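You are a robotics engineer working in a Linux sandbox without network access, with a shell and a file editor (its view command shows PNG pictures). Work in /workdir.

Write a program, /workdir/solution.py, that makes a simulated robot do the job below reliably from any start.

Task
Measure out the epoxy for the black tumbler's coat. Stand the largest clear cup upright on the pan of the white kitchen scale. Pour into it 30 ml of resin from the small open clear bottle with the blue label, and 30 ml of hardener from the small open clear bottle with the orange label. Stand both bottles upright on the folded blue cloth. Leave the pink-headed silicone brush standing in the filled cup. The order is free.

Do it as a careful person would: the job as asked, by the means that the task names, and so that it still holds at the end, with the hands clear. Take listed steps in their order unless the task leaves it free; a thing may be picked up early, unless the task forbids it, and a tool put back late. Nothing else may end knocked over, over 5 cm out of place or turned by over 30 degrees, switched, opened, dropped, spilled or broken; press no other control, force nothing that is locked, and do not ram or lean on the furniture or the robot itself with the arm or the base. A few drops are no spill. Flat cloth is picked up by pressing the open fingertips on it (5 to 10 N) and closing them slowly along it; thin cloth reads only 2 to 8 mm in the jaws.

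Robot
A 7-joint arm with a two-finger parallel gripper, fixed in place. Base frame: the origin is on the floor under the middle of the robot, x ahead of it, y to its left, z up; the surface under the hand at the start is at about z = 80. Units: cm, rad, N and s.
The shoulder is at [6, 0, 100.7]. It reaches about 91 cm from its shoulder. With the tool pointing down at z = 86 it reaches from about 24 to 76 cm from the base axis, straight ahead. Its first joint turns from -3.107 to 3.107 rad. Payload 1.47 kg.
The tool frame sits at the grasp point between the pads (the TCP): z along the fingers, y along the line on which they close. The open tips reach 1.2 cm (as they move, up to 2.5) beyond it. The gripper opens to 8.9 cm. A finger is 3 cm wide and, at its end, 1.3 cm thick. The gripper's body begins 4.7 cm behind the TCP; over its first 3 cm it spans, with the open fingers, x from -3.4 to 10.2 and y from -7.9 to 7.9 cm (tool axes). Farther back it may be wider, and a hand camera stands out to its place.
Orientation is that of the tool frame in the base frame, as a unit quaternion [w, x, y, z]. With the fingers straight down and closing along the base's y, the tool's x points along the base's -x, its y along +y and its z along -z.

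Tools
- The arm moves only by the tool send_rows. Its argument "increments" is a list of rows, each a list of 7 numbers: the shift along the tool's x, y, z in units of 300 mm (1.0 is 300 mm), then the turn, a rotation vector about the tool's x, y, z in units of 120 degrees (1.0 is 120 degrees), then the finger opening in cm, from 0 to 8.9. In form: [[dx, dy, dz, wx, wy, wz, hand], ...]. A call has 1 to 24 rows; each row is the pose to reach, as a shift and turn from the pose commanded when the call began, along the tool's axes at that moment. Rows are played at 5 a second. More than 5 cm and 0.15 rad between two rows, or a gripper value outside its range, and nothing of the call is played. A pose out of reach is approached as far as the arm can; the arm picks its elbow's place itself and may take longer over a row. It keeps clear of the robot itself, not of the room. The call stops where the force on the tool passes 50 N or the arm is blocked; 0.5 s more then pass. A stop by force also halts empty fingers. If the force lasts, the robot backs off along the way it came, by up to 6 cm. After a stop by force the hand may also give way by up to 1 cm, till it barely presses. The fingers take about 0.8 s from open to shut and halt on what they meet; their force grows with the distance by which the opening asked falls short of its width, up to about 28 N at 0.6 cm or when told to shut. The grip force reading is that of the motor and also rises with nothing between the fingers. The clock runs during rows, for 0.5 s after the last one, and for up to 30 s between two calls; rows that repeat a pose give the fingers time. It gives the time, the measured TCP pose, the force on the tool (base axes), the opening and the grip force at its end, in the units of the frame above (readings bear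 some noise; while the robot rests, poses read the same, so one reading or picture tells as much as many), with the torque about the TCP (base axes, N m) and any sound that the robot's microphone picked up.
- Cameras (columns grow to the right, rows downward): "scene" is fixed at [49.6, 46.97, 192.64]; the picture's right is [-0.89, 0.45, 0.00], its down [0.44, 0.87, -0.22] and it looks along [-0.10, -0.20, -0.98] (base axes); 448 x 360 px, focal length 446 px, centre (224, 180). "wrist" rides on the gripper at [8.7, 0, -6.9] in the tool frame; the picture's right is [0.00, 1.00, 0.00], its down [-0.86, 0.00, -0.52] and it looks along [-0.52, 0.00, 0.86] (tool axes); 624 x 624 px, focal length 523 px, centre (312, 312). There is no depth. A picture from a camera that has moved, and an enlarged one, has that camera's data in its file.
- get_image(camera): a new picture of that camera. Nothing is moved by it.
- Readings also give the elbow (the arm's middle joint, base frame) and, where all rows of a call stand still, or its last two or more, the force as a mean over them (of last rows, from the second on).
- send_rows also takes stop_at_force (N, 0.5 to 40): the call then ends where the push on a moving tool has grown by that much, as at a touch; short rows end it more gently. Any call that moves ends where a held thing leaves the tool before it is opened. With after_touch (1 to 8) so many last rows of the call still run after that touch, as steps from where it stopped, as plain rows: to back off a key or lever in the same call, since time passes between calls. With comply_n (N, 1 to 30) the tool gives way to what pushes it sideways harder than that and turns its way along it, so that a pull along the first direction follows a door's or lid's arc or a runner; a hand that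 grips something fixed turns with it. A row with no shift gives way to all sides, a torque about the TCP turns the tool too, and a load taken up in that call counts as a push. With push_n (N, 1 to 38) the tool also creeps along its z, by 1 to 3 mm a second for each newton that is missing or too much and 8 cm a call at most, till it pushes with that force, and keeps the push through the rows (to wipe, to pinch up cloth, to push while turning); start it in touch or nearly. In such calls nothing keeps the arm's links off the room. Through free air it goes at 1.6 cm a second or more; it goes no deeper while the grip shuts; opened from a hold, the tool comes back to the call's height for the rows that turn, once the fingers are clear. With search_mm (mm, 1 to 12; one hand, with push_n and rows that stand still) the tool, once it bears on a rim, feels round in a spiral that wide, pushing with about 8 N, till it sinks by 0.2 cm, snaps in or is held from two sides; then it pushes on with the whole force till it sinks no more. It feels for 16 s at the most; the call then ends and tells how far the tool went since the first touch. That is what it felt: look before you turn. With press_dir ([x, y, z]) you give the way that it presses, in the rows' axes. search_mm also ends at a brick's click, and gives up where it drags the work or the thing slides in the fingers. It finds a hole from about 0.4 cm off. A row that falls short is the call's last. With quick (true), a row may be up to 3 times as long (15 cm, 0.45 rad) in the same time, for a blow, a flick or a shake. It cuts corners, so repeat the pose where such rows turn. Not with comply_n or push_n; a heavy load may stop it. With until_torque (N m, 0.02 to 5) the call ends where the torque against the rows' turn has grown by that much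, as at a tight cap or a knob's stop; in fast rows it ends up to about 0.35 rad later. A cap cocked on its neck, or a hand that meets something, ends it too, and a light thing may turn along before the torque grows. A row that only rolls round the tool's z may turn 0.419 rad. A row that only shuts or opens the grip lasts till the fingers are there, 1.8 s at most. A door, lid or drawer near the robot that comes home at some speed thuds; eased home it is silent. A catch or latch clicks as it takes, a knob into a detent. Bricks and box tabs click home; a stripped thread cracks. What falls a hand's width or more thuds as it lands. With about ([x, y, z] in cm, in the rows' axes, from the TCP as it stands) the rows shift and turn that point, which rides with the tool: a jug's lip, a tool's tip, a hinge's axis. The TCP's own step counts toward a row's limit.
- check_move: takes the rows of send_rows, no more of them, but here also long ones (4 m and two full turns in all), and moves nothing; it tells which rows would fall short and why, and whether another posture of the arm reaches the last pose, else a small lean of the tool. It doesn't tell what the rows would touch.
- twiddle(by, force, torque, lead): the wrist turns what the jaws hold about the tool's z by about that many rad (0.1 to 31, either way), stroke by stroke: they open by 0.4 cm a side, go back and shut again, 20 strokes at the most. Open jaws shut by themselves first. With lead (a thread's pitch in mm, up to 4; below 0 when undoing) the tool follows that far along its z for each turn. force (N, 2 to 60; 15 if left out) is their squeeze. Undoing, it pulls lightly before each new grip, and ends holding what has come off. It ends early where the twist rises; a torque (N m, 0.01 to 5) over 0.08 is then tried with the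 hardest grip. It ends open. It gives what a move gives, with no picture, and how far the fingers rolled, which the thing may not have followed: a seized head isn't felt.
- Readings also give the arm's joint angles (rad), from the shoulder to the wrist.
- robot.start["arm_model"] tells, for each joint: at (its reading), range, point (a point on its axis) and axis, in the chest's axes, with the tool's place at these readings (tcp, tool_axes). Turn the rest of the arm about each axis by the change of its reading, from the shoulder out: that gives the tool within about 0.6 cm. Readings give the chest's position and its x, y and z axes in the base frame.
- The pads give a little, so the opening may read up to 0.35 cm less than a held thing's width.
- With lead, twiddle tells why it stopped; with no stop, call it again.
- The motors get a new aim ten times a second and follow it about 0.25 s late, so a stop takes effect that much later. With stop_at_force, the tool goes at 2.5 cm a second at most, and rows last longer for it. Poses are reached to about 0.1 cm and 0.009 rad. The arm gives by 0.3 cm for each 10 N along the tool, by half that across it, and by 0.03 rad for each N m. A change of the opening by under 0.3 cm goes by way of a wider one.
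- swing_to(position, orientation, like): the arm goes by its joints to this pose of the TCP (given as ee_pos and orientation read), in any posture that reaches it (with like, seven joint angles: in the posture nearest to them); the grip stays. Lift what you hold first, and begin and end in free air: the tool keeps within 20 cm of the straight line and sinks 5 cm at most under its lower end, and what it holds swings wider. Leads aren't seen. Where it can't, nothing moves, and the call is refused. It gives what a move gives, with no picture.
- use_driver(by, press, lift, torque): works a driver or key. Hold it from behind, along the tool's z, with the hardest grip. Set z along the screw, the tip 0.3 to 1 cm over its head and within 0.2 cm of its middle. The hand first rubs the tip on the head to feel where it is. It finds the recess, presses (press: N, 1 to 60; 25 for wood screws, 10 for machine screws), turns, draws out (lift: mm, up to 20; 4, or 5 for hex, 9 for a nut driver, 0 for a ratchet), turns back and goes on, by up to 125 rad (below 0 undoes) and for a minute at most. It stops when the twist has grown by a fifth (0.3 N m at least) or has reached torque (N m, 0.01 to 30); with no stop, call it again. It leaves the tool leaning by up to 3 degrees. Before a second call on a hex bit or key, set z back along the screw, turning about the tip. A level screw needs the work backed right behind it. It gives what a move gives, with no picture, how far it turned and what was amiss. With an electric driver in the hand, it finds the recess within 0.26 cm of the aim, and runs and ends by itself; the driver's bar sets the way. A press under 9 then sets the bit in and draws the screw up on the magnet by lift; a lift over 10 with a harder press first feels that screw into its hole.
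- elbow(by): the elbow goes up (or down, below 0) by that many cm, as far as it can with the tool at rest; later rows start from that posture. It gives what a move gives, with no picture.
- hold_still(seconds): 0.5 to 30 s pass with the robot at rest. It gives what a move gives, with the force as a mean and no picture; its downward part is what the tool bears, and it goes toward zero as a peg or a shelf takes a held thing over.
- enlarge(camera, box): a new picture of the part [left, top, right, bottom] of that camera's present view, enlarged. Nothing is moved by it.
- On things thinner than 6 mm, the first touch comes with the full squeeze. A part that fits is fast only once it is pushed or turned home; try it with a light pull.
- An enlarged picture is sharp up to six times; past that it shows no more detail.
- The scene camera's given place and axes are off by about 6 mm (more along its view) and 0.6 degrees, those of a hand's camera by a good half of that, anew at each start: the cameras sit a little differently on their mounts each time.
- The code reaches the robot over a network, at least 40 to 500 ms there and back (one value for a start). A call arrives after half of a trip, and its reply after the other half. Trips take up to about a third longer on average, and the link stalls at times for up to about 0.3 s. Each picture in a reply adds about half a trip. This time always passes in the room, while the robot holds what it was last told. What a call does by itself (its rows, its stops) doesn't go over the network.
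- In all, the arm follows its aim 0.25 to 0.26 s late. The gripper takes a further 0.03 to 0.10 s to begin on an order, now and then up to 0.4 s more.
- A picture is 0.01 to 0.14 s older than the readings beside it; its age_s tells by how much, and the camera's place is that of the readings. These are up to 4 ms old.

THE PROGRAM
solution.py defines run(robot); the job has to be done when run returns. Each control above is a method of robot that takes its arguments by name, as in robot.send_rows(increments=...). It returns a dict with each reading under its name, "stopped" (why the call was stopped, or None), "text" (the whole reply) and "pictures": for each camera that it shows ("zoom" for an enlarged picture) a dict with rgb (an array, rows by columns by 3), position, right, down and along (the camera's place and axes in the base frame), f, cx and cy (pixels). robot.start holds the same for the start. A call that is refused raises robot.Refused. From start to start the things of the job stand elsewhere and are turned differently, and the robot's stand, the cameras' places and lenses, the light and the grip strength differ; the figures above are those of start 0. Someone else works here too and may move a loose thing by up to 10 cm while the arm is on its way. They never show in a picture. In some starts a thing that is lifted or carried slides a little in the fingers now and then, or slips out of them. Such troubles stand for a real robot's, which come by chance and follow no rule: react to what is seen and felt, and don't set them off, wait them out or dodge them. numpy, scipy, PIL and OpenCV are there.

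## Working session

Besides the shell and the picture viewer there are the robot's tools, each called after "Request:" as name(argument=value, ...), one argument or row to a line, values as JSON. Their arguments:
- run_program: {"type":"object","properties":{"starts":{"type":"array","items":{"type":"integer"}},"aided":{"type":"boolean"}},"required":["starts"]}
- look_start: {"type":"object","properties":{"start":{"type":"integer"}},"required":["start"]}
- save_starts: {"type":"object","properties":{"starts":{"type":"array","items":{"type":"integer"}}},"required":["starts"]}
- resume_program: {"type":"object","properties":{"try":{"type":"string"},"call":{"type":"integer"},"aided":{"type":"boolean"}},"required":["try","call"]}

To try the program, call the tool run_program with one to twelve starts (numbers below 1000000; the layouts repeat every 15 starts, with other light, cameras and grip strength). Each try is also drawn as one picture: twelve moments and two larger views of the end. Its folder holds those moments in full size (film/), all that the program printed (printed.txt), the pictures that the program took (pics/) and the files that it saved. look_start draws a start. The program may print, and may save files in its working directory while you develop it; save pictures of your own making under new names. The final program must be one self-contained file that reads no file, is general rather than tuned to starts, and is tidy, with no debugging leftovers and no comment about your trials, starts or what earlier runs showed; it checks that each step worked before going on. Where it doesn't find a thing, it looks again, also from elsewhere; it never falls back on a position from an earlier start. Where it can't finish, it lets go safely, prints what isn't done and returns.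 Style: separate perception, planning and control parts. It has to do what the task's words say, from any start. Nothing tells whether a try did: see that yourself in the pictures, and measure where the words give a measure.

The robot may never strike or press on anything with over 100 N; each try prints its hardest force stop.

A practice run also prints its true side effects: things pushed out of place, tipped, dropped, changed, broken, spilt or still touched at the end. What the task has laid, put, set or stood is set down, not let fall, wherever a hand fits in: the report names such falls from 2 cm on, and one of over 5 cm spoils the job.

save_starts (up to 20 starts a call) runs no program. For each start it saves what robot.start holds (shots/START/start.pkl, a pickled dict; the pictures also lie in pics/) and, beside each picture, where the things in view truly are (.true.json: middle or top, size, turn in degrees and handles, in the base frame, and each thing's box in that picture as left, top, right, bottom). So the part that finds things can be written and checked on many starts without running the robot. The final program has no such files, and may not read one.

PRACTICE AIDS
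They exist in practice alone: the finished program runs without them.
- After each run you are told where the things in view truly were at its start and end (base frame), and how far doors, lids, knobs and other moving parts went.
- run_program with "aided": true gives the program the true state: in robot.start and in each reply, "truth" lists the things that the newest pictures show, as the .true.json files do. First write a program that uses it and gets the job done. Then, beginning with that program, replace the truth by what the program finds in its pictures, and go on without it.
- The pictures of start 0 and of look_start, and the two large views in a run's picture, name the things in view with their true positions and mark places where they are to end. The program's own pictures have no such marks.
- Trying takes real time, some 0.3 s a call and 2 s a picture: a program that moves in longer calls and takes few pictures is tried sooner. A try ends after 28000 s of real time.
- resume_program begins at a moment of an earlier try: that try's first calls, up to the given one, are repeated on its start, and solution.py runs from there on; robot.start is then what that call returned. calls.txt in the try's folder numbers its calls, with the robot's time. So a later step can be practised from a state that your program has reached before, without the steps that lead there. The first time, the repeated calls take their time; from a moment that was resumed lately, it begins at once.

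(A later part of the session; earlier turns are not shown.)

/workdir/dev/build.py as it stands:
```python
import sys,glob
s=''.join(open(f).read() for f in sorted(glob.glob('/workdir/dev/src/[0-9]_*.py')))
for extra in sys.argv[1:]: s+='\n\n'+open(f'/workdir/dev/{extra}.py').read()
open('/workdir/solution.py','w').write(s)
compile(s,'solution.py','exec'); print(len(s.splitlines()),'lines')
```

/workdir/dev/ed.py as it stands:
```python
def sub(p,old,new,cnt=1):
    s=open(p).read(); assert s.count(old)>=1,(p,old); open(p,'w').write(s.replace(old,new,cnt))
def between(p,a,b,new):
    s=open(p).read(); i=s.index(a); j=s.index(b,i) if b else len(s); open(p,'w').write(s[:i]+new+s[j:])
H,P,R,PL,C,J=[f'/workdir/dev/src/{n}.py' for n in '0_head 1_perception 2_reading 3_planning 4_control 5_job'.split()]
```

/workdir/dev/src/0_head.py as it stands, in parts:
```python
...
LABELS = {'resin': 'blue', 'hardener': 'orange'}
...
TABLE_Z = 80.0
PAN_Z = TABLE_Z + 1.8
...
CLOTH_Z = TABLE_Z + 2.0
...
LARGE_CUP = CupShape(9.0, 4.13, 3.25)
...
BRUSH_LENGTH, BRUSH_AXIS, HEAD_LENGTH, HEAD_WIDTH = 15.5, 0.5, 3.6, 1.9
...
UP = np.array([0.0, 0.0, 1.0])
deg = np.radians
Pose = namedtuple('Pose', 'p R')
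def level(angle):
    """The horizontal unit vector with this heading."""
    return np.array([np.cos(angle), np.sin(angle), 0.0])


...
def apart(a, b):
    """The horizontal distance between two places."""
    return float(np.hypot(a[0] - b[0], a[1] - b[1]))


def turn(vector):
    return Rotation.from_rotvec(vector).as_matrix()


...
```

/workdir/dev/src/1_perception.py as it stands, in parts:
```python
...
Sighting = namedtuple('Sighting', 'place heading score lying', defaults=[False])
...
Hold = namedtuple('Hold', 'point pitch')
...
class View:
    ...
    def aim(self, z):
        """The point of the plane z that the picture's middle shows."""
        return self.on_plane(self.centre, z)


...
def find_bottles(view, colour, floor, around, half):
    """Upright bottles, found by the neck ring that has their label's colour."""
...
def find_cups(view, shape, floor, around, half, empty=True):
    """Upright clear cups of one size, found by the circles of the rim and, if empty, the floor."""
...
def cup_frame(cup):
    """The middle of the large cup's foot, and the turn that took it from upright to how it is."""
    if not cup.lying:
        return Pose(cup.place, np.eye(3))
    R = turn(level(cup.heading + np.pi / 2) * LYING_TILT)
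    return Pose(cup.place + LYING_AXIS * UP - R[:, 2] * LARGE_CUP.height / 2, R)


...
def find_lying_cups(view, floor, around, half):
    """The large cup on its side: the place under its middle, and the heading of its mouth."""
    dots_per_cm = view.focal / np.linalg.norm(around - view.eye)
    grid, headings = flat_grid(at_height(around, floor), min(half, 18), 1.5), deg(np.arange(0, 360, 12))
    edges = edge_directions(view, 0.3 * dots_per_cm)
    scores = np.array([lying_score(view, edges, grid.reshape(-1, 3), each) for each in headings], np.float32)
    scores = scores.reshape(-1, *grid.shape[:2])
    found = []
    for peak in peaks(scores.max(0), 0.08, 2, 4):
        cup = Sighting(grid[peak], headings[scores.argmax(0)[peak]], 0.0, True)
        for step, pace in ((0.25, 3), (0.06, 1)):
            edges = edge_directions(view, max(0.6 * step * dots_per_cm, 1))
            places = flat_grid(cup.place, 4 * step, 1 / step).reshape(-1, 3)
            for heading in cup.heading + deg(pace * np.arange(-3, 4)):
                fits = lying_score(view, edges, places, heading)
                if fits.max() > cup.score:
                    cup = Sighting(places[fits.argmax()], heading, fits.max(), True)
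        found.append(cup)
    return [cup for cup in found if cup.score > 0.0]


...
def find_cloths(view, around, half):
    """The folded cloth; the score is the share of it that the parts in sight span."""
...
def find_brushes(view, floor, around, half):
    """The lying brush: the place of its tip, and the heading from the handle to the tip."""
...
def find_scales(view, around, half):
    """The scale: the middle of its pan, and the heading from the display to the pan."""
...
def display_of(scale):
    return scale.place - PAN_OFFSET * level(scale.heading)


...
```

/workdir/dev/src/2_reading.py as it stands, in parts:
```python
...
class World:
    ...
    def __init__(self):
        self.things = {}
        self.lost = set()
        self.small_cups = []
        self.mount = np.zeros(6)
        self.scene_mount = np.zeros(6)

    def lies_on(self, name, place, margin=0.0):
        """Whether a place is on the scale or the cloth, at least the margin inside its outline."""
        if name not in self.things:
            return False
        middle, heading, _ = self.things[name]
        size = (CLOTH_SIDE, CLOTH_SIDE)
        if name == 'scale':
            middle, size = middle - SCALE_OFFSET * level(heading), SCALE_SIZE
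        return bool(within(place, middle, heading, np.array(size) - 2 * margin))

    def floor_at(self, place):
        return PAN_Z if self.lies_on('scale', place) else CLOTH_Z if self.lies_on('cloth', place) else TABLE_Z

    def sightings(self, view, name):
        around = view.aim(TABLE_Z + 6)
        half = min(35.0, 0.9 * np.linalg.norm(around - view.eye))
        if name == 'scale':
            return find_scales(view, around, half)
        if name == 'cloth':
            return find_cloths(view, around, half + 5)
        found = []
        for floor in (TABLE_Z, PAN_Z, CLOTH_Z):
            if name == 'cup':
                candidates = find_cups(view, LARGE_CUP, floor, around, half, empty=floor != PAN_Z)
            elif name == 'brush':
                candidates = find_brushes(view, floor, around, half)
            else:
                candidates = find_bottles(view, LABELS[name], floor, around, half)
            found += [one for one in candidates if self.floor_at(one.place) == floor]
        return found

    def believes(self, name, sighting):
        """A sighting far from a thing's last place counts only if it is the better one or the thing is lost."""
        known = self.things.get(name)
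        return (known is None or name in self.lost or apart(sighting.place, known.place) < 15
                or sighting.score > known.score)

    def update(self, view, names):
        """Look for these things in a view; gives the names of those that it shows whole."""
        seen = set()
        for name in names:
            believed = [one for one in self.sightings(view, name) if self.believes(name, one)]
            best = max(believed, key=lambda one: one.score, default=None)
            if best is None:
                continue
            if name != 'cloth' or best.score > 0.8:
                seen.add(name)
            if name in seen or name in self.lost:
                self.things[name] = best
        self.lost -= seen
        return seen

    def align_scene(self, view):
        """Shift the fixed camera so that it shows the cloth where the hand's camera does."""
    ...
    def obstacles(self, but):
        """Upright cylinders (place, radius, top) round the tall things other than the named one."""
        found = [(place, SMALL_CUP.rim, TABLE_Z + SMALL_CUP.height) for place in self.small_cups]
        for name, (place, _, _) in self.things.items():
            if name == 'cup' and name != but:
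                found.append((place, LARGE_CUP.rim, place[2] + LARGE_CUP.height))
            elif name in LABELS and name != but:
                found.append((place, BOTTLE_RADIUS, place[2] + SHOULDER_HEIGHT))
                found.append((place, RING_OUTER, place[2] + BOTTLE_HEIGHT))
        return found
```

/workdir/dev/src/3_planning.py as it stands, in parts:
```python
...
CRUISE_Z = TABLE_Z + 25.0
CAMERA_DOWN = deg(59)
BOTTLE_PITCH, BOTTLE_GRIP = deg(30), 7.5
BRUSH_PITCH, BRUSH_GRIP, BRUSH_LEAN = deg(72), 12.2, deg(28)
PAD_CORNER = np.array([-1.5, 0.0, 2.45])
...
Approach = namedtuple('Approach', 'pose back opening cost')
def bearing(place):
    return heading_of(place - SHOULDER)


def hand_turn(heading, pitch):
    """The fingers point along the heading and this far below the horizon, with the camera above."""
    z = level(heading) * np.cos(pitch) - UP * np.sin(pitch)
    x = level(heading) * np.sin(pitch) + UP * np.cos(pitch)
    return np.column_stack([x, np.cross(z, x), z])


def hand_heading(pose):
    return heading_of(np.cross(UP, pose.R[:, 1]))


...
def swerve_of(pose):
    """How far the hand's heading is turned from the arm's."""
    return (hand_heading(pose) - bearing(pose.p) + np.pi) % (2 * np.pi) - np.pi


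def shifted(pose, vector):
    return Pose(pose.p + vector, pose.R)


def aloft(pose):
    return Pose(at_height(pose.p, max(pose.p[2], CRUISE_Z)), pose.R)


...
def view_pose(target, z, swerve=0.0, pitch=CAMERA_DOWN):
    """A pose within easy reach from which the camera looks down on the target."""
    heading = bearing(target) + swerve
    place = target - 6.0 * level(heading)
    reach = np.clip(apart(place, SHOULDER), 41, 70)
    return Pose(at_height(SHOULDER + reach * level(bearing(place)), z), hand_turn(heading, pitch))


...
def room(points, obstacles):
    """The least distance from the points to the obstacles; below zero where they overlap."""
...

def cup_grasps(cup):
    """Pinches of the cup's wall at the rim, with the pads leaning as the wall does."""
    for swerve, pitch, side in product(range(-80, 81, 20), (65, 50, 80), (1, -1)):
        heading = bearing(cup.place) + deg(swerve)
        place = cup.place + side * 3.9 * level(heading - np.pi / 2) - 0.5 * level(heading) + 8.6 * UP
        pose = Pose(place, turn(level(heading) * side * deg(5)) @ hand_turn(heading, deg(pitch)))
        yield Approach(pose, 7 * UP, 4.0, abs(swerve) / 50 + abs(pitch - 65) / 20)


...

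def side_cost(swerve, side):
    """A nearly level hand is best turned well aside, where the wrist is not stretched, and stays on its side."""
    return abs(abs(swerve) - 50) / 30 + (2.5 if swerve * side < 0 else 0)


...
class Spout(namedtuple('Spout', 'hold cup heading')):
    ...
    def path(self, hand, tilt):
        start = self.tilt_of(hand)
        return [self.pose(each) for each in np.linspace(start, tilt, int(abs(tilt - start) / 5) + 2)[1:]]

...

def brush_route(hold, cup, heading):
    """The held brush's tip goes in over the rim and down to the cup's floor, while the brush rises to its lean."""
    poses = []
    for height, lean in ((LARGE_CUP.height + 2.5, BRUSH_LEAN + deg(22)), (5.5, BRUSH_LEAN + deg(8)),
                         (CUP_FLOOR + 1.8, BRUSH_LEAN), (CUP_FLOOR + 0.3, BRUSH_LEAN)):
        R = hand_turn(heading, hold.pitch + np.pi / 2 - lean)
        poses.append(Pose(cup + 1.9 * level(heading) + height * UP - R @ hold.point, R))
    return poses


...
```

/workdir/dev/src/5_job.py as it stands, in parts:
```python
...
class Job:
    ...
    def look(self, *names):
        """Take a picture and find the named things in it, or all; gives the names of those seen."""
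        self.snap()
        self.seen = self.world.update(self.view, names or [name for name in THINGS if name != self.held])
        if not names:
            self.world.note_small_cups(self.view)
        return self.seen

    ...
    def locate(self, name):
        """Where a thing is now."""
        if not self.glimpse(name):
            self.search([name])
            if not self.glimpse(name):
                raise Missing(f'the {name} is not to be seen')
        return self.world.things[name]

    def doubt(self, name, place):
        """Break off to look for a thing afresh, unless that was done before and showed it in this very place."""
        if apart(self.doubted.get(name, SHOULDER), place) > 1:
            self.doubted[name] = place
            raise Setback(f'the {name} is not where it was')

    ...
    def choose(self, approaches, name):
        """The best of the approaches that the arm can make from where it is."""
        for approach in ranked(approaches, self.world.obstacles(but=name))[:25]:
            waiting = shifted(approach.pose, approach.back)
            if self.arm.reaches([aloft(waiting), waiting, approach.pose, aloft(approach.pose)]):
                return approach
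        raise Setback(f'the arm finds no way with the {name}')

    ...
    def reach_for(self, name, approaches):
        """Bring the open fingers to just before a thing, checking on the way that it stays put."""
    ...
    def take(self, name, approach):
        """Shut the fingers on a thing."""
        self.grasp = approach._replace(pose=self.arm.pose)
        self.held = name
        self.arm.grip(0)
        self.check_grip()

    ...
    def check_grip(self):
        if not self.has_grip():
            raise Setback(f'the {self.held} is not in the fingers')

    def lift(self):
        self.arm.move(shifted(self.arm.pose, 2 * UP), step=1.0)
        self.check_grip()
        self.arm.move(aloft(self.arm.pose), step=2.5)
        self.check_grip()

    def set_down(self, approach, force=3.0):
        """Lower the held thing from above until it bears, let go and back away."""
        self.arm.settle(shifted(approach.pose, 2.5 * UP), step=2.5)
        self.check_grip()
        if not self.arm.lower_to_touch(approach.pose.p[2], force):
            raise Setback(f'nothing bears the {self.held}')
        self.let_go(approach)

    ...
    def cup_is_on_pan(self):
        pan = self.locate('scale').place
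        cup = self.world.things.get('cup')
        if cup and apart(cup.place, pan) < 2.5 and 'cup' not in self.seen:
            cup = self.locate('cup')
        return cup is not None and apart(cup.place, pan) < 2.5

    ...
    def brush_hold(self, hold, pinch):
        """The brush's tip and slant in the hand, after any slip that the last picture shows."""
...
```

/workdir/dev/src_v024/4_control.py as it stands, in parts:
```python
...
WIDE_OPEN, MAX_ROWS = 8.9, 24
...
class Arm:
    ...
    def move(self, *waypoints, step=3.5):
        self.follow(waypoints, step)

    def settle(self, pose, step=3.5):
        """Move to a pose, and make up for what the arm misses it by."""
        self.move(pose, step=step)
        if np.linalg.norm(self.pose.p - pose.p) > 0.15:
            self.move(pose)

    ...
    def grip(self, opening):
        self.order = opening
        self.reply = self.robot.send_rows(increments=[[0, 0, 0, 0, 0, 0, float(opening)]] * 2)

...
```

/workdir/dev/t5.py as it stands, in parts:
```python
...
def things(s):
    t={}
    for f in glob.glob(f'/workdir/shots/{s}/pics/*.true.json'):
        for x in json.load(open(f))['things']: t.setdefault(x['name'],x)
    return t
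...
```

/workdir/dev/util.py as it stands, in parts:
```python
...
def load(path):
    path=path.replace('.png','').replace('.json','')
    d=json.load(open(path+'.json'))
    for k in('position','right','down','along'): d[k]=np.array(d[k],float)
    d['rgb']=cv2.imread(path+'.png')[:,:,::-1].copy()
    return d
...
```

```bash
cd /workdir; cat dev/src/4_control.py dev/src/5_job.py
```

```text
# ======================================================================================
# Control
# ======================================================================================

WIDE_OPEN, MAX_ROWS = 8.9, 24


class Setback(Exception):
    """A step did not go as it should."""


class Missing(Setback):
    """A search of the whole workplace did not show a thing."""


class Arm:
    """Moves the hand through poses in the base frame."""

    def __init__(self, robot):
        self.robot, self.reply, self.order = robot, robot.start, WIDE_OPEN

    @property
    def pose(self):
        w, x, y, z = self.reply['orientation']
        return Pose(np.array(self.reply['ee_pos'], float), Rotation.from_quat([x, y, z, w]).as_matrix())

    @property
    def opening(self):
        return self.reply['opening']

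    def rows(self, poses):
        now = self.pose
        return [[*map(float, (pose.p - now.p) @ now.R / 30), *map(float, turn_between(now.R, pose.R) / deg(120)),
                 float(self.order)] for pose in poses]

    def reaches(self, poses):
        return not self.robot.check_move(increments=self.rows(poses)).get('would fall short')

    def follow(self, waypoints, step=4.5):
        """Go through the waypoints along straight lines, by five steps a second."""
        poses = [pose for start, end in zip([self.pose, *waypoints], waypoints) for pose in line(start, end, step)]
        for first in range(0, len(poses), MAX_ROWS):
            part = poses[first:first + MAX_ROWS]
            self.reply = self.robot.send_rows(increments=self.rows(part))
            if self.reply['stopped']:
                raise Setback(self.reply['stopped'])
            if np.linalg.norm(self.pose.p - part[-1].p) > 1.5:
                raise Setback('the arm fell short of its aim')

    def move(self, *waypoints, step=3.5):
        self.follow(waypoints, step)

    def settle(self, pose, step=3.5):
        """Move to a pose, and make up for what the arm misses it by."""
        self.move(pose, step=step)
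        if np.linalg.norm(self.pose.p - pose.p) > 0.15:
            self.move(pose)

    def rise(self):
        """Go up clear of all things; a hand that is pitched past the vertical comes back on the way."""
        pose = aloft(self.pose)
        if hand_pitch(pose) > deg(90):
            pose = Pose(pose.p, hand_turn(hand_heading(pose), deg(75)))
        if self.pose.p[2] < CRUISE_Z - 1.5:
            self.move(pose)

    def raise_elbow(self):
        """Undo the elbow's drift to the side."""
        if abs(self.reply['joint angles'][2]) > 0.45:
            try:
                self.reply = self.robot.elbow(by=30)
            except self.robot.Refused:
                pass

    def swing(self, pose):
        """Take the empty hand to a pose high over the table, with the elbow up and the wrist unwound."""
        self.rise()
        x, y, z, w = map(float, Rotation.from_matrix(pose.R).as_quat())
        try:
            self.reply = self.robot.swing_to(position=[*map(float, pose.p)], orientation=[w, x, y, z],
                                             like=[bearing(pose.p), 0, 0, 1.5, 0, 1.2, 0])
        except self.robot.Refused:
            self.move(pose)
        if self.reply['stopped']:
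            raise Setback(self.reply['stopped'])
        self.raise_elbow()

    def grip(self, opening):
        self.order = opening
        self.reply = self.robot.send_rows(increments=[[0, 0, 0, 0, 0, 0, float(opening)]] * 2)

    def lower_to_touch(self, z, force=3.0):
        """Go down until something bears, slowly near the height z, where that should be. Tells if it did."""
        now = self.pose
        heights = [*np.arange(now.p[2], z + 0.8, -0.45)[1:], *np.arange(min(now.p[2], z + 0.8), z - 0.9, -0.15)[1:]]
        for first in range(0, len(heights), MAX_ROWS):
            poses = [Pose(at_height(now.p, height), now.R) for height in heights[first:first + MAX_ROWS]]
            self.reply = self.robot.send_rows(increments=self.rows(poses), stop_at_force=force)
            if self.reply['stopped']:
                return True
        return False

    def wait(self, seconds):
        self.reply = self.robot.hold_still(seconds=seconds)

    def picture(self, camera='wrist'):
        return self.robot.get_image(camera=camera)['pictures'][camera]


# ======================================================================================
# The job
# ======================================================================================

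# The weight of 30 ml of each part; resin is the denser one.
GRAMS = {'resin': 31.0, 'hardener': 30.0}
GRIP_WIDTHS = {'cup': (0.3, 1.8), 'resin': (4.6, 5.7), 'hardener': (4.6, 5.7), 'brush': (0.45, 1.5)}


class Job:
    def __init__(self, robot):
        self.arm, self.world = Arm(robot), World()
        self.doses = {name: Dose(grams) for name, grams in GRAMS.items()}
        self.view, self.viewed_from, self.seen = None, None, set()
        self.held, self.grasp, self.bias = None, None, None
        self.doubted = {}
        self.prepared = False
        self.weight_without_brush = None

    # ---- looking

    def snap(self):
        self.view, self.viewed_from = View(self.arm.picture(), self.world.mount), self.arm.pose

    def look(self, *names):
        """Take a picture and find the named things in it, or all; gives the names of those seen."""
        self.snap()
        self.seen = self.world.update(self.view, names or [name for name in THINGS if name != self.held])
        if not names:
            self.world.note_small_cups(self.view)
        return self.seen

    def go_look(self, pose):
        if np.linalg.norm(pose.p - self.arm.pose.p) > 1 or np.linalg.norm(turn_between(pose.R, self.arm.pose.R)) > 0.05:
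            self.arm.swing(pose)
        if self.arm.order < WIDE_OPEN:
            self.arm.grip(WIDE_OPEN)
        return self.look()

    def search(self, names):
        """Sweep over the workplace until these things have been seen."""
        self.world.lost = set(names)
        for poses in search_poses():
            for pose in poses:
                self.go_look(pose)
            if not self.world.lost:
                break

    def glimpse(self, name):
        """Look for a thing round its last place, from above and from aside; tells if it was seen well."""
        if name not in self.world.things:
            return False
        for height, swerve in ((26, 0), (38, 0), (28, 40), (28, -40)):
            target = self.middle_of(name)
            if name in self.go_look(view_pose(target, TABLE_Z + height + (6 if name == 'cloth' else 0), deg(swerve))):
                if apart(self.middle_of(name), target) < 5:
                    return True
        return False

    def middle_of(self, name):
        place, heading, _ = self.world.things[name]
        return place - level(heading) * {'scale': PAN_OFFSET * 0.7, 'brush': BRUSH_LENGTH / 2}.get(name, 0)

    def locate(self, name):
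        """Where a thing is now."""
        if not self.glimpse(name):
            self.search([name])
            if not self.glimpse(name):
                raise Missing(f'the {name} is not to be seen')
        return self.world.things[name]

    def doubt(self, name, place):
        """Break off to look for a thing afresh, unless that was done before and showed it in this very place."""
        if apart(self.doubted.get(name, SHOULDER), place) > 1:
            self.doubted[name] = place
            raise Setback(f'the {name} is not where it was')

    def calibrate(self):
        """Find how the hand's camera sits on its mount by viewing the scale from several sides."""
        for _ in range(2):
            looks = []
            for pose in calibration_poses(self.locate('scale')):
                self.arm.swing(pose)
                if self.look('scale'):
                    looks.append((self.view, self.world.things['scale']))
            mount = fit_mount(looks) if len(looks) >= 3 else None
            if mount is not None:
                self.world.mount = mount
                return

    def prepare(self):
        self.search(THINGS)
        self.calibrate()
        self.locate('cloth')
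        self.world.align_scene(View(self.arm.robot.start['pictures']['scene']))
        self.prepared = True

    def weigh(self):
        """Read the scale in the last picture, or else from other sides."""
        for swerve in (30, -30, 60, -60, None):
            grams = read_display(self.view, self.world.things['scale'])
            if grams is not None or swerve is None:
                return grams
            self.go_look(view_pose(display_of(self.world.things['scale']), CRUISE_Z, deg(swerve)))

    # ---- taking and leaving

    def choose(self, approaches, name):
        """The best of the approaches that the arm can make from where it is."""
        for approach in ranked(approaches, self.world.obstacles(but=name))[:25]:
            waiting = shifted(approach.pose, approach.back)
            if self.arm.reaches([aloft(waiting), waiting, approach.pose, aloft(approach.pose)]):
                return approach
        raise Setback(f'the arm finds no way with the {name}')

    def drift(self, name, expected):
        """Look whether a thing is still where it was; gives the small correction that the picture shows."""
        if not self.look(name):
            self.doubt(name, expected.place)
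        now = self.world.things[name]
        turned = abs(np.sin(now.heading - expected.heading)) if name == 'brush' else 0
        if apart(now.place, expected.place) > 1.5 or turned > 0.1:
            raise Setback(f'the {name} has been moved')
        return now.place - expected.place

    def reach_for(self, name, approaches):
        """Bring the open fingers to just before a thing, checking on the way that it stays put."""
        sighting = self.locate(name)
        approach = self.choose(approaches(sighting), name)
        self.grasp, self.arm.order = approach, approach.opening
        waiting = shifted(approach.pose, approach.back)
        self.arm.move(aloft(waiting))
        correction = self.drift(name, sighting)
        for pose, step in ((waiting, 3.5), (shifted(approach.pose, 0.6 * approach.back), 1.5)):
            self.arm.settle(shifted(pose, correction), step)
            correction = self.drift(name, sighting)
        return approach._replace(pose=shifted(approach.pose, correction))

    def take(self, name, approach):
        """Shut the fingers on a thing."""
        self.grasp = approach._replace(pose=self.arm.pose)
        self.held = name
        self.arm.grip(0)
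        self.check_grip()

    def has_grip(self):
        least, most = GRIP_WIDTHS[self.held]
        return least < self.arm.opening < most

    def check_grip(self):
        if not self.has_grip():
            raise Setback(f'the {self.held} is not in the fingers')

    def lift(self):
        self.arm.move(shifted(self.arm.pose, 2 * UP), step=1.0)
        self.check_grip()
        self.arm.move(aloft(self.arm.pose), step=2.5)
        self.check_grip()

    def set_down(self, approach, force=3.0):
        """Lower the held thing from above until it bears, let go and back away."""
        self.arm.settle(shifted(approach.pose, 2.5 * UP), step=2.5)
        self.check_grip()
        if not self.arm.lower_to_touch(approach.pose.p[2], force):
            raise Setback(f'nothing bears the {self.held}')
        self.let_go(approach)

    def let_go(self, approach):
        self.arm.grip(approach.opening)
        self.held = None
        self.arm.move(shifted(self.arm.pose, approach.back), step=2.0)
        self.arm.rise()

    def make_safe(self):
        """Put what is still held back where it was taken, and lift the hand clear."""
        if self.held:
            self.arm.wait(0.5)
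            if self.has_grip():
                self.arm.rise()
                as_taken = turn(UP * (hand_heading(self.arm.pose) - hand_heading(self.grasp.pose))) @ self.grasp.pose.R
                self.arm.move(Pose(self.arm.pose.p, as_taken), aloft(self.grasp.pose), shifted(self.grasp.pose, 4 * UP))
                self.arm.lower_to_touch(self.grasp.pose.p[2])
            self.let_go(self.grasp)
        elif self.grasp and np.linalg.norm(self.arm.pose.p - self.grasp.pose.p) < 0.9 * np.linalg.norm(self.grasp.back):
            self.arm.move(shifted(self.grasp.pose, self.grasp.back), step=2.0)
        self.arm.rise()

    # ---- the cup

    def cup_is_on_pan(self):
        pan = self.locate('scale').place
        cup = self.world.things.get('cup')
        if cup and apart(cup.place, pan) < 2.5 and 'cup' not in self.seen:
            cup = self.locate('cup')
        return cup is not None and apart(cup.place, pan) < 2.5

    def move_cup(self):
        approach = self.reach_for('cup', cup_grasps)
        foot = (self.world.things['cup'].place - approach.pose.p) @ approach.pose.R
        self.arm.settle(approach.pose, step=1.5)
        self.take('cup', approach)
        self.lift()
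        scale = self.world.things['scale']
        self.arm.move(view_pose(display_of(scale), CRUISE_Z + 3, 0.0, deg(82)))
        self.check_grip()
        if not self.look('scale'):
            self.doubt('scale', scale.place)
        pan = self.world.things['scale'].place
        landing = self.choose(cup_landings(approach.pose, foot, pan), 'cup')
        self.arm.move(aloft(landing.pose))
        self.world.things['cup'] = Sighting(pan, 0.0, 0.0)
        self.set_down(landing)

    # ---- the bottles

    def bottle_is_on_cloth(self, name):
        return self.world.lies_on('cloth', self.locate(name).place, margin=BOTTLE_RADIUS - 1)

    def bottle_hold(self, hold):
        """How the bottle sits in the hand, after any slide that the last picture shows."""
        seen = held_bottle(self.view, LABELS[self.held], self.viewed_from)
        if seen is None or np.linalg.norm(seen.point - hold.point) < 0.2:
            return hold
        self.doses[self.held].distrust(1.5 + max(0.0, np.degrees(seen.pitch - hold.pitch)))
        return seen

    def take_bottle(self, name):
        approach = self.reach_for(name, partial(bottle_grasps, scale=self.world.things['scale']))
        self.arm.settle(approach.pose, step=1.5)
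        self.take(name, approach)
        self.snap()
        hand = self.arm.pose
        seen = held_bottle(self.view, LABELS[name], hand)
        ring = seen.point if seen else (self.world.things[name].place + RING_HEIGHT * UP - hand.p) @ hand.R * [1, 0, 1]
        self.lift()
        return Hold(ring, hand_pitch(hand))

    def choose_spout(self, hold):
        for heading in pour_headings(self.world.things['scale'], swerve_of(self.arm.pose))[:12]:
            spout = Spout(hold, self.world.things['cup'].place, heading)
            if self.arm.reaches([aloft(spout.pose(0)), *map(spout.pose, (0, 30, 65, 105))]):
                return spout
        raise Setback('the arm cannot pour there')

    def sees_cup_from(self, spout):
        """Look at the cup past the held bottle, if need be with the bottle tilted out of the way."""
        for tilt in (0, 20):
            self.arm.move(spout.pose(tilt))
            self.check_grip()
            if self.look('cup'):
                return self.world.things['cup'].place[2] == PAN_Z
        return False

    def come_to_cup(self, hold):
        """Bring the bottle beside the cup, and check both once more."""
        for _ in range(4):
            spout = self.choose_spout(hold)
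            self.arm.move(aloft(self.arm.pose), aloft(spout.pose(0)))
            if not self.sees_cup_from(spout):
                raise Setback('the cup is not on the scale')
            if not held_bottle(self.view, LABELS[self.held], self.viewed_from):
                self.doubt(self.held, spout.cup)
            hold, cup = self.bottle_hold(hold), self.world.things['cup'].place
            if apart(cup, spout.cup) < 1.5:
                return Spout(hold, cup, spout.heading)
        raise Setback('the cup keeps moving')

    def read_tilted(self, spout, before):
        """Read the scale while the bottle rests just short of pouring, or else from farther back."""
        rest = spout.tilt_of(self.arm.pose)
        for tilt in (rest, rest - 5, 58, 48, 38, 25):
            if tilt < rest:
                self.arm.follow(spout.path(self.arm.pose, tilt))
            self.snap()
            shown = read_display(self.view, self.world.things['scale'])
            if shown is not None and before - 3 <= shown <= before + 60:
                return shown
        raise Setback('the scale cannot be read')

    def read_settled(self, spout, before):
        """Read the scale until it shows the same twice running."""
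        readings = [self.read_tilted(spout, before)]
        while len(readings) < 2 or readings[-1] != readings[-2] and len(readings) < 5:
            self.arm.wait(1.5)
            readings.append(self.read_tilted(spout, before))
        return readings[-1]

    def pour(self, dose, hold):
        """Pour in short tilts, reading the scale after each, until the dose is in the cup."""
        spout = self.come_to_cup(hold)
        try:
            self.arm.follow(spout.path(self.arm.pose, 66))
            self.snap()
            for _ in range(20):
                spout = spout._replace(hold=self.bottle_hold(spout.hold))
                tilt = dose.next_tilt()
                if dose.done or tilt > 115:
                    break
                if abs(tilt - spout.REST - spout.tilt_of(self.arm.pose)) > 3.5:
                    self.arm.follow(spout.path(self.arm.pose, tilt - spout.REST))
                self.arm.follow(spout.pulse(tilt))
                self.check_grip()
                dose.learn(tilt, self.read_settled(spout, dose.tare + dose.poured))
        finally:
            self.arm.follow(spout.path(self.arm.pose, 0))
        return spout.hold

    def stand_on_cloth(self, hold, cloth):
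        name, side = self.held, swerve_of(self.arm.pose)
        taken = [other.place for key, other in self.world.things.items()
                 if key in LABELS and key != name and self.world.lies_on('cloth', other.place, -2)]
        self.snap()
        hold = self.bottle_hold(hold)
        self.arm.rise()
        landing = self.choose(bottle_landings(hold, cloth, side, taken), name)
        self.arm.move(aloft(landing.pose))
        if shows_cloth_moved(View(self.arm.picture('scene'), self.world.scene_mount), cloth):
            self.doubt('cloth', cloth.place)
        self.world.things[name] = Sighting(landing.pose.p + landing.pose.R @ bottle_point(hold, 0), 0.0, 0.0)
        self.set_down(landing)

    def use_bottle(self, name):
        """Pour what is still missing from a bottle and stand it on the cloth."""
        dose, cloth = self.doses[name], self.locate('cloth')
        if not dose.done:
            if not self.cup_is_on_pan():
                self.move_cup()
                if not self.cup_is_on_pan():
                    raise Setback('the cup is not on the scale')
            shown = self.weigh()
            if shown is None:
                raise Setback('the scale cannot be read')
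            if dose.tare is None:
                dose.tare = shown
            dose.poured = shown - dose.tare
        hold = self.take_bottle(name)
        if not dose.done:
            hold = self.pour(dose, hold)
        self.stand_on_cloth(hold, cloth)

    # ---- the brush

    def brush_is_in_cup(self):
        if self.weight_without_brush is None:
            return False
        cup = self.locate('cup')
        if shows_pink(self.view, cup.place + 2 * UP, LARGE_CUP.floor):
            return True
        self.locate('scale')
        return (self.weigh() or 0) > self.weight_without_brush + 3

    def brush_hold(self, hold, pinch):
        """The brush's tip and slant in the hand, after any slip that the last picture shows."""
        head = held_head(self.view, self.arm.pose)
        if head is None:
            raise Setback('the brush has turned in the fingers')
        if self.bias is None:
            self.bias = head - (hold.point - HEAD_LENGTH * hand_turn(0, hold.pitch)[0])
        head = head - self.bias
        along = (head - pinch) / np.linalg.norm(head - pinch)
        return Hold(head + HEAD_LENGTH * along, float(np.arctan2(along[0], along[2])))

    def move_brush(self):
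        self.locate('scale')
        self.weight_without_brush = self.weigh() or np.inf
        approach = self.reach_for('brush', lambda brush: [brush_grasp(brush)])
        tip = self.world.things['brush'].place + BRUSH_AXIS * UP
        self.arm.settle(shifted(approach.pose, 1.2 * UP), step=1.5)
        self.arm.lower_to_touch(approach.pose.p[2])
        self.take('brush', approach)
        hand = self.arm.pose
        hold = Hold((tip - hand.p) @ hand.R * [1, 0, 1], BRUSH_PITCH)
        pinch = hold.point - BRUSH_GRIP * hand_turn(0, BRUSH_PITCH)[0]
        self.bias = None
        self.snap()
        self.brush_hold(hold, pinch)
        self.lift()
        cup = self.world.things['cup']
        self.arm.move(view_pose(cup.place - 3 * level(bearing(cup.place)), CRUISE_Z))
        self.arm.raise_elbow()
        cup = cup.place + self.drift('cup', cup)
        hold = self.brush_hold(hold, pinch)
        heading = next((heading for heading in bearing(cup) + deg([-70, 70, -90, 90, -50, 50, -110, 110])
                        if self.arm.reaches(brush_route(hold, cup, heading))), None)
        if heading is None:
            raise Setback('the arm finds no way with the brush')
        self.arm.settle(brush_route(hold, cup, heading)[0])
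        self.snap()
        *way, landing = brush_route(self.brush_hold(hold, pinch), cup, heading)
        self.arm.move(*way, step=1.5)
        self.arm.lower_to_touch(landing.p[2] + 0.5, 2.0)
        self.let_go(Approach(landing, -4 * landing.R[:, 2], 2.8, 0.0))

    # ---- the whole

    def steps(self):
        """What is to be done, how to tell that it is, and how to do it."""
        yield 'find the things', lambda: self.prepared, self.prepare
        yield 'stand the cup on the scale', self.cup_is_on_pan, self.move_cup
        for name, dose in self.doses.items():
            yield (f'pour the {name} and stand its bottle on the cloth',
                   lambda name=name, dose=dose: dose.done and self.bottle_is_on_cloth(name),
                   partial(self.use_bottle, name))
        yield 'stand the brush in the cup', self.brush_is_in_cup, self.move_brush

    def achieve(self, is_done, do=None, tries=6):
        """Repeat a step until it is seen to be done; tells if it is."""
        while tries >= 0:
            try:
                self.make_safe()
                if is_done():
                    return True
                if tries:
                    do()
            except (Setback, self.arm.robot.Refused, ValueError, LookupError, cv2.error) as setback:
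                print(f'Setback: {setback}')
                if isinstance(setback, Missing):
                    tries = min(tries, 2)
            tries -= 1
        return False

    def work(self):
        """Do the job and look it over; gives what is not done. Without the first two steps, no other makes sense."""
        steps = list(self.steps())
        for number, (_, is_done, do) in enumerate(steps):
            if not self.achieve(is_done, do) and number < 2:
                return [aim for aim, _, _ in steps[number:]]
        return [aim for aim, is_done, _ in steps if not self.achieve(is_done, tries=0)]


def run(robot):
    job = Job(robot)
    undone = job.work()
    print('Poured: ' + ', '.join(f'{dose.poured} g of {name}' for name, dose in job.doses.items()))
    print('Not done: ' + '; '.join(undone) if undone else 'Done.')
```

```bash
cd /workdir; cat dev/log.py; cat dev/lg.sh dev/sum.sh; python3 -c "
import pickle
s=pickle.load(open('shots/0/start.pkl','rb'))
print(s['arm_model'])"; ls runs | tail -5
```

```text
# ---- dev logging (never in the final file)
import time as _time, json as _json, traceback as _tb
np.set_printoptions(precision=2,suppress=True,linewidth=200)
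_LOG=open('log.txt','w'); _TN={'cup':'large mixing cup','resin':'fast resin bottle','hardener':'fast hardener bottle','cloth':'folded cleaning cloth','scale':'kitchen scale pan','brush':'silicone brush'}
_truth={}; _n=[0]
def L(*a): print(*a,file=_LOG,flush=True)
class _Robot:
    def __init__(s,r): s._r=r; s.start=r.start; s.Refused=r.Refused
    def __getattr__(s,k):
        f=getattr(s._r,k)
        def g(**kw):
            _n[0]+=1
            try: r=f(**kw)
            except s.Refused as e: L(f'  #{_n[0]} {k} REFUSED',e); raise
            t=r.get('truth')
            if t:
                if isinstance(t,dict): t=t.get('things',t)
                for x in t:
                    o=_truth.get(x['name']); c=lambda y: np.array(y.get('centre',y.get('top')),float)
                    if o and x['name'] in (*_TN.values(),'kitchen scale') and np.linalg.norm(c(o)-c(x))>0.6: L('    TRUE',x['name'],c(o),'->',c(x),x.get('yaw'),x.get('tilt'))
                    _truth[x['name']]=x
            if k in('send_rows','swing_to','hold_still','elbow'):
                L(f"  #{_n[0]} {k[:5]} n={len(kw.get('increments',[]))} t={r['time_s']} p={r['ee_pos']} o={r['opening']} F={r['wrist_force']} q={np.array(r['joint angles'])}",r['stopped'] or '',r.get('sound') or '')
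            elif k=='check_move' and r.get('would fall short'): L(f'  #{_n[0]} check',str(r.get('would fall short'))[:200])
            elif k=='get_image': L(f'  #{_n[0]} image',kw['camera'])
            return r
        return g
_hb=held_bottle
def held_bottle(v,c,h):
    r=_hb(v,c,h); L('    ring',r and (r.point,round(np.degrees(r.pitch),1))); return r
def _wrap(cls,name,show=True):
    f=getattr(cls,name)
    def g(self,*a,**k):
        L('>',name,*[x for x in a if isinstance(x,(str,int,float))])
        r=f(self,*a,**k)
        if show and r is not None: L('<',name,r if not isinstance(r,Approach) else (r.pose.p,round(np.degrees(swerve_of(r.pose))),round(r.cost,2)))
        return r
    setattr(cls,name,g)
for _m in 'calibrate weigh choose take lift set_down make_safe cup_is_on_pan move_cup bottle_is_on_cloth take_bottle come_to_cup read_tilted stand_on_cloth brush_is_in_cup brush_hold move_brush search drift doubt'.split():
    if hasattr(Job,_m): _wrap(Job,_m)
_upd=World.update
def _update(self,view,names):
    t0=_time.process_time(); seen=_upd(self,view,names); o=[]
    for n in seen:
        s=self.things[n]; x=_truth.get(_TN[n]); e=''
        if x:
            c=np.array(x.get('centre',x.get('top')),float)
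            if n=='brush': c=c+7.75*level(deg(x['yaw']+90))
            e=f' err={apart(c,s.place):.2f}'
        o.append(f'{n} {s.place} s={s.score:.2f}{e}')
    L('    saw',' | '.join(o),'' if len(names)>2 else f'(of {names})',f'{_time.process_time()-t0:.1f}s'); return seen
World.update=_update
_fm=fit_mount
def fit_mount(looks):
    m=_fm(looks); L('MOUNT',len(looks),m is not None and (m[:3],np.degrees(m[3:]))); return m
_learn=Dose.learn
def _l(self,tilt,shown):
    _learn(self,tilt,shown); L(f'POUR tilt={tilt:.1f} shown={shown} poured={self.poured} onset={self.onset:.1f} unseen={self.unseen:.1f}')
Dose.learn=_l
_run=run
def run(robot):
    try: _run(_Robot(robot))
    except Exception: L(_tb.format_exc()); print(_tb.format_exc()[-700:])
#!/bin/bash
# lg.sh RUN FROMPATTERN N
grep -v -E "check " /workdir/runs/$1/log.txt | awk -v p="$2" '$0~p{f=1} f' | cut -c1-${4:-170} | sed -e 's/ q=\[[^]]*\]*//' -e 's/np.float64//g' -e 's/array//g' | head -$3
#!/bin/bash
for r in "$@"; do echo -n "$(basename $r): "; grep -h -E "^POUR|> take (resin|hardener)|hold_ n=0" $r/log.txt | sed -e 's/POUR tilt=//' -e 's/ shown=[0-9]* poured=/:/' -e 's/ onset=[0-9.]*//' -e 's/ unseen=0.0//' -e 's/> take \(.\).*/\1/' -e 's/.*hold_ n=0.*/WAIT/' | tr '\n' ' ' | cut -c1-260; echo -n "     brush: "; grep -A60 "> take brush" $r/log.txt | grep -E "TRUE silicone" | awk '{print $NF}' | head -9 | tr '\n' ' '; grep -h -E "^< brush_hold" $r/log.txt | sed -E 's/.*pitch=(np.float64\()?([0-9.]*).*/\2/' | awk '{printf "p%.0f ",$1*57.3}'; echo -n " searches $(grep -c '^> search' $r/log.txt) doubts $(grep -c '^> doubt' $r/log.txt) reads $(grep -c '^> read_tilted' $r/log.txt)"; echo; done
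{'at': [0.72361, -0.18919, 0.0007, 1.57219, 0.0, 1.75859, -2.41728], 'range': [[-3.05433, 3.05433], [-2.02458, 2.05949], [-3.05433, 3.05433], [-0.05236, 3.15905], [-3.05433, 3.05433], [-1.65806, 3.10669], [-3.05433, 3.05433]], 'point': [[6.0, 0.0, 0.0], [6.0, 0.0, 0.0], [1.87, -3.65, 28.78], [5.73, -0.23, 29.76], [29.85, 21.11, 43.77], [29.85, 21.11, 43.77], [35.54, 26.14, 34.07]], 'axis': [[0.0, 0.0, 1.0], [-0.6621, 0.7494, 0.0], [-0.1409, -0.1245, 0.9822], [-0.6626, 0.749, -0.0001], [0.7358, 0.6509, 0.1867], [-0.6626, 0.749, -0.0001], [0.0001, -0.0001, -1.0]], 'slides': [False, False, False, False, False, False, False], 'tcp': [35.55, 26.14, 19.09], 'tool_axes': [[-1.0, 0.0001, -0.0001], [0.0001, 1.0, -0.0001], [0.0001, -0.0001, -1.0]]}
024_start72
024_start73
025_start65
026_start65
027_start65
```

```bash
cd /workdir; cat > /tmp/e.py <<'EOF'
import sys; sys.path.insert(0,'/workdir/dev')
from ed import *
sub(P,"if cup.score > 0.0]","if cup.score > 0.55]")
# reading / world
sub(R,"""        self.small_cups = []
        self.mount""","""        self.small_cups = []
        self.cup_may_lie = False
        self.mount""")
sub(R,"middle, heading, _ = self.things[name]","middle, heading = self.things[name][:2]")
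between(R,"    def sightings(self, view, name):","    def believes(",'''    def on_any_floor(self, find):
        """What a finder shows on the table, the pan and the cloth."""
        return [one for floor in (TABLE_Z, PAN_Z, CLOTH_Z) for one in find(floor) if self.floor_at(one.place) == floor]

    def sightings(self, view, name):
        around = view.aim(TABLE_Z + 6)
        half = min(35.0, 0.9 * np.linalg.norm(around - view.eye))
        if name == 'scale':
            return find_scales(view, around, half)
        if name == 'cloth':
            return find_cloths(view, around, half + 5)
        if name == 'brush':
            return self.on_any_floor(lambda floor: find_brushes(view, floor, around, half))
        if name in LABELS:
            return self.on_any_floor(lambda floor: find_bottles(view, LABELS[name], floor, around, half))
        found = self.on_any_floor(lambda floor: find_cups(view, LARGE_CUP, floor, around, half, floor != PAN_Z))
        if not found and self.cup_may_lie:
            return self.on_any_floor(lambda floor: find_lying_cups(view, floor, around, half))
        return found

''')
sub(R,"""                self.things[name] = best
        self.lost -= seen
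""","""                self.things[name] = best
            if name == 'cup':
                self.cup_may_lie = best.lying
        self.lost -= seen
""")
sub(R,"for name, (place, _, _) in self.things.items():","for name, (place, *_) in self.things.items():")
# planning
sub(C,"WIDE_OPEN, MAX_ROWS = 8.9, 24","MAX_ROWS = 24")
sub(PL,"CAMERA_DOWN = deg(59)\n","CAMERA_DOWN = deg(59)\nWIDE_OPEN = 8.9\n")
between(PL,"def cup_grasps(cup):","def side_cost(",'''def rim_pinches(cup):
    """Pinches of the upright cup's wall at the rim, with the pads leaning as the wall does."""
    for swerve, pitch, side in product(range(-80, 81, 20), (65, 50, 80), (1, -1)):
        heading = bearing(cup.place) + deg(swerve)
        place = cup.place + side * 3.9 * level(heading - np.pi / 2) - 0.5 * level(heading) + 8.6 * UP
        pose = Pose(place, turn(level(heading) * side * deg(5)) @ hand_turn(heading, deg(pitch)))
        yield Approach(pose, 7 * UP, 4.0, abs(swerve) / 50 + abs(pitch - 65) / 20)


def body_grasps(cup):
    """Grasps round the lying cup's body that are side grasps, from a little above, once the cup is upright."""
    foot, R = cup_frame(cup)
    for roll, (pitch, height) in product((0, 10, -10, 20, -20), ((25, 6.2), (18, 5.8))):
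        heading = cup.heading + deg(roll)
        pose = Pose(foot + R @ (height * UP - 0.6 * level(heading)), R @ hand_turn(heading, deg(pitch)))
        yield Approach(pose, -7 * pose.R[:, 2], WIDE_OPEN, abs(roll) / 15 + abs(pitch - 25) / 10)


def cup_grasps(cup):
    return body_grasps(cup) if cup.lying else rim_pinches(cup)


def cup_landings(cup, grasp, pan):
    """Ways to stand the cup, which was taken with this grasp, upright on the pan."""
    foot, R = cup_frame(cup)
    hand = Pose(R.T @ (grasp.pose.p - foot), R.T @ grasp.pose.R)
    for swerve in range(-80, 81, 10):
        yaw = turn(UP * (bearing(pan) + deg(swerve) - hand_heading(hand)))
        pose = Pose(pan + yaw @ hand.p, yaw @ hand.R)
        if cup.lying:
            yield Approach(pose, -7 * pose.R[:, 2], grasp.opening, abs(abs(swerve) - 40) / 30)
        else:
            yield Approach(pose, 7 * UP, grasp.opening, abs(deg(swerve) - swerve_of(grasp.pose)) + abs(swerve) / 100)


''')
sub(PL,"def brush_route(",'''def brush_departure(brush, obstacles):
    """The sideways part of the brush's lift: head first, where nothing stands in the way."""
    ahead = level(brush.heading)
    way = brush.place + np.outer(np.arange(-BRUSH_LENGTH, 7.1, 1.5), ahead)
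    return 7 * ahead if room(way, obstacles) > 2 else np.zeros(3)


def brush_route(''')
# job
sub(J,"GRIP_WIDTHS = {'cup': (0.3, 1.8), 'resin': (4.6, 5.7), 'hardener': (4.6, 5.7), 'brush': (0.45, 1.5)}",
"# The least and the most that the opening reads in each grasp.\nON_RIM, ON_CUP, ON_BOTTLE, ON_HANDLE = (0.3, 1.8), (7.1, 8.2), (4.6, 5.7), (0.45, 1.5)")
sub(J,"self.held, self.grasp, self.bias = None, None, None","self.held, self.grasp, self.widths, self.bias = None, None, None, None")
sub(J,"place, heading, _ = self.world.things[name]","place, heading = self.world.things[name][:2]")
sub(J,"""        turned = abs(np.sin(now.heading - expected.heading)) if name == 'brush' else 0
        if apart(now.place, expected.place) > 1.5 or turned > 0.1:""","""        if apart(now.place, expected.place) > 1.5 or abs(np.sin(now.heading - expected.heading)) > 0.1:""")
between(J,"    def take(self, name, approach):","    def check_grip(",'''    def take(self, name, approach, widths):
        """Shut the fingers on a thing."""
        self.held, self.grasp, self.widths = name, approach._replace(pose=self.arm.pose), widths
        self.arm.grip(0)
        self.check_grip()

    def has_grip(self):
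        return self.widths[0] < self.arm.opening < self.widths[1]

''')
between(J,"    def lift(self):","    def set_down(",'''    def lift(self, aside=np.zeros(3)):
        self.arm.move(shifted(self.arm.pose, 2 * UP), step=1.0)
        self.check_grip()
        clear = shifted(self.arm.pose, aside + 7 * UP)
        self.arm.move(clear, aloft(clear), step=2.5)
        self.check_grip()

''')
between(J,"    def cup_is_on_pan(self):","    # ---- the bottles",'''    def cup_is_on_pan(self):
        pan = self.locate('scale').place
        cup = self.world.things.get('cup')
        if cup and apart(cup.place, pan) < 2.5 and 'cup' not in self.seen:
            cup = self.locate('cup')
        return cup is not None and apart(cup.place, pan) < 2.5 and not cup.lying

    def move_cup(self):
        approach = self.reach_for('cup', cup_grasps)
        cup = self.world.things['cup']
        self.arm.settle(approach.pose, step=1.5)
        self.world.cup_may_lie = True
        self.take('cup', approach, ON_CUP if cup.lying else ON_RIM)
        self.lift()
        scale = self.world.things['scale']
        self.arm.move(view_pose(display_of(scale), CRUISE_Z + 3, 0.0, deg(82)))
        self.check_grip()
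        if not self.look('scale'):
            self.doubt('scale', scale.place)
        pan = self.world.things['scale'].place
        landing = self.choose(cup_landings(cup, approach, pan), 'cup')
        self.arm.move(aloft(landing.pose))
        self.world.things['cup'] = Sighting(pan, 0.0, 0.0)
        self.set_down(landing)

''')
sub(J,"        self.take(name, approach)\n","        self.take(name, approach, ON_BOTTLE)\n")
sub(J,"""        tip = self.world.things['brush'].place + BRUSH_AXIS * UP
""","""        brush = self.world.things['brush']
""")
sub(J,"self.take('brush', approach)","self.take('brush', approach, ON_HANDLE)")
sub(J,"hold = Hold((tip - hand.p) @ hand.R","hold = Hold((brush.place + BRUSH_AXIS * UP - hand.p) @ hand.R")
sub(J,"""        self.brush_hold(hold, pinch)
        self.lift()""","""        self.brush_hold(hold, pinch)
        self.lift(brush_departure(brush, self.world.obstacles(but='brush')))""")
EOF
python3 /tmp/e.py && python3 dev/build.py log exp3; sed -n 1,400p runs/024_start6*/log.txt | grep -c . ; ls runs/025_start65 runs/027_start65
```

```text
1552 lines
400
runs/025_start65:
calls.txt
film
film.png
pics
printed.txt
solution.py

runs/027_start65:
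calls.txt
film
film.png
pics
printed.txt
solution.py
```

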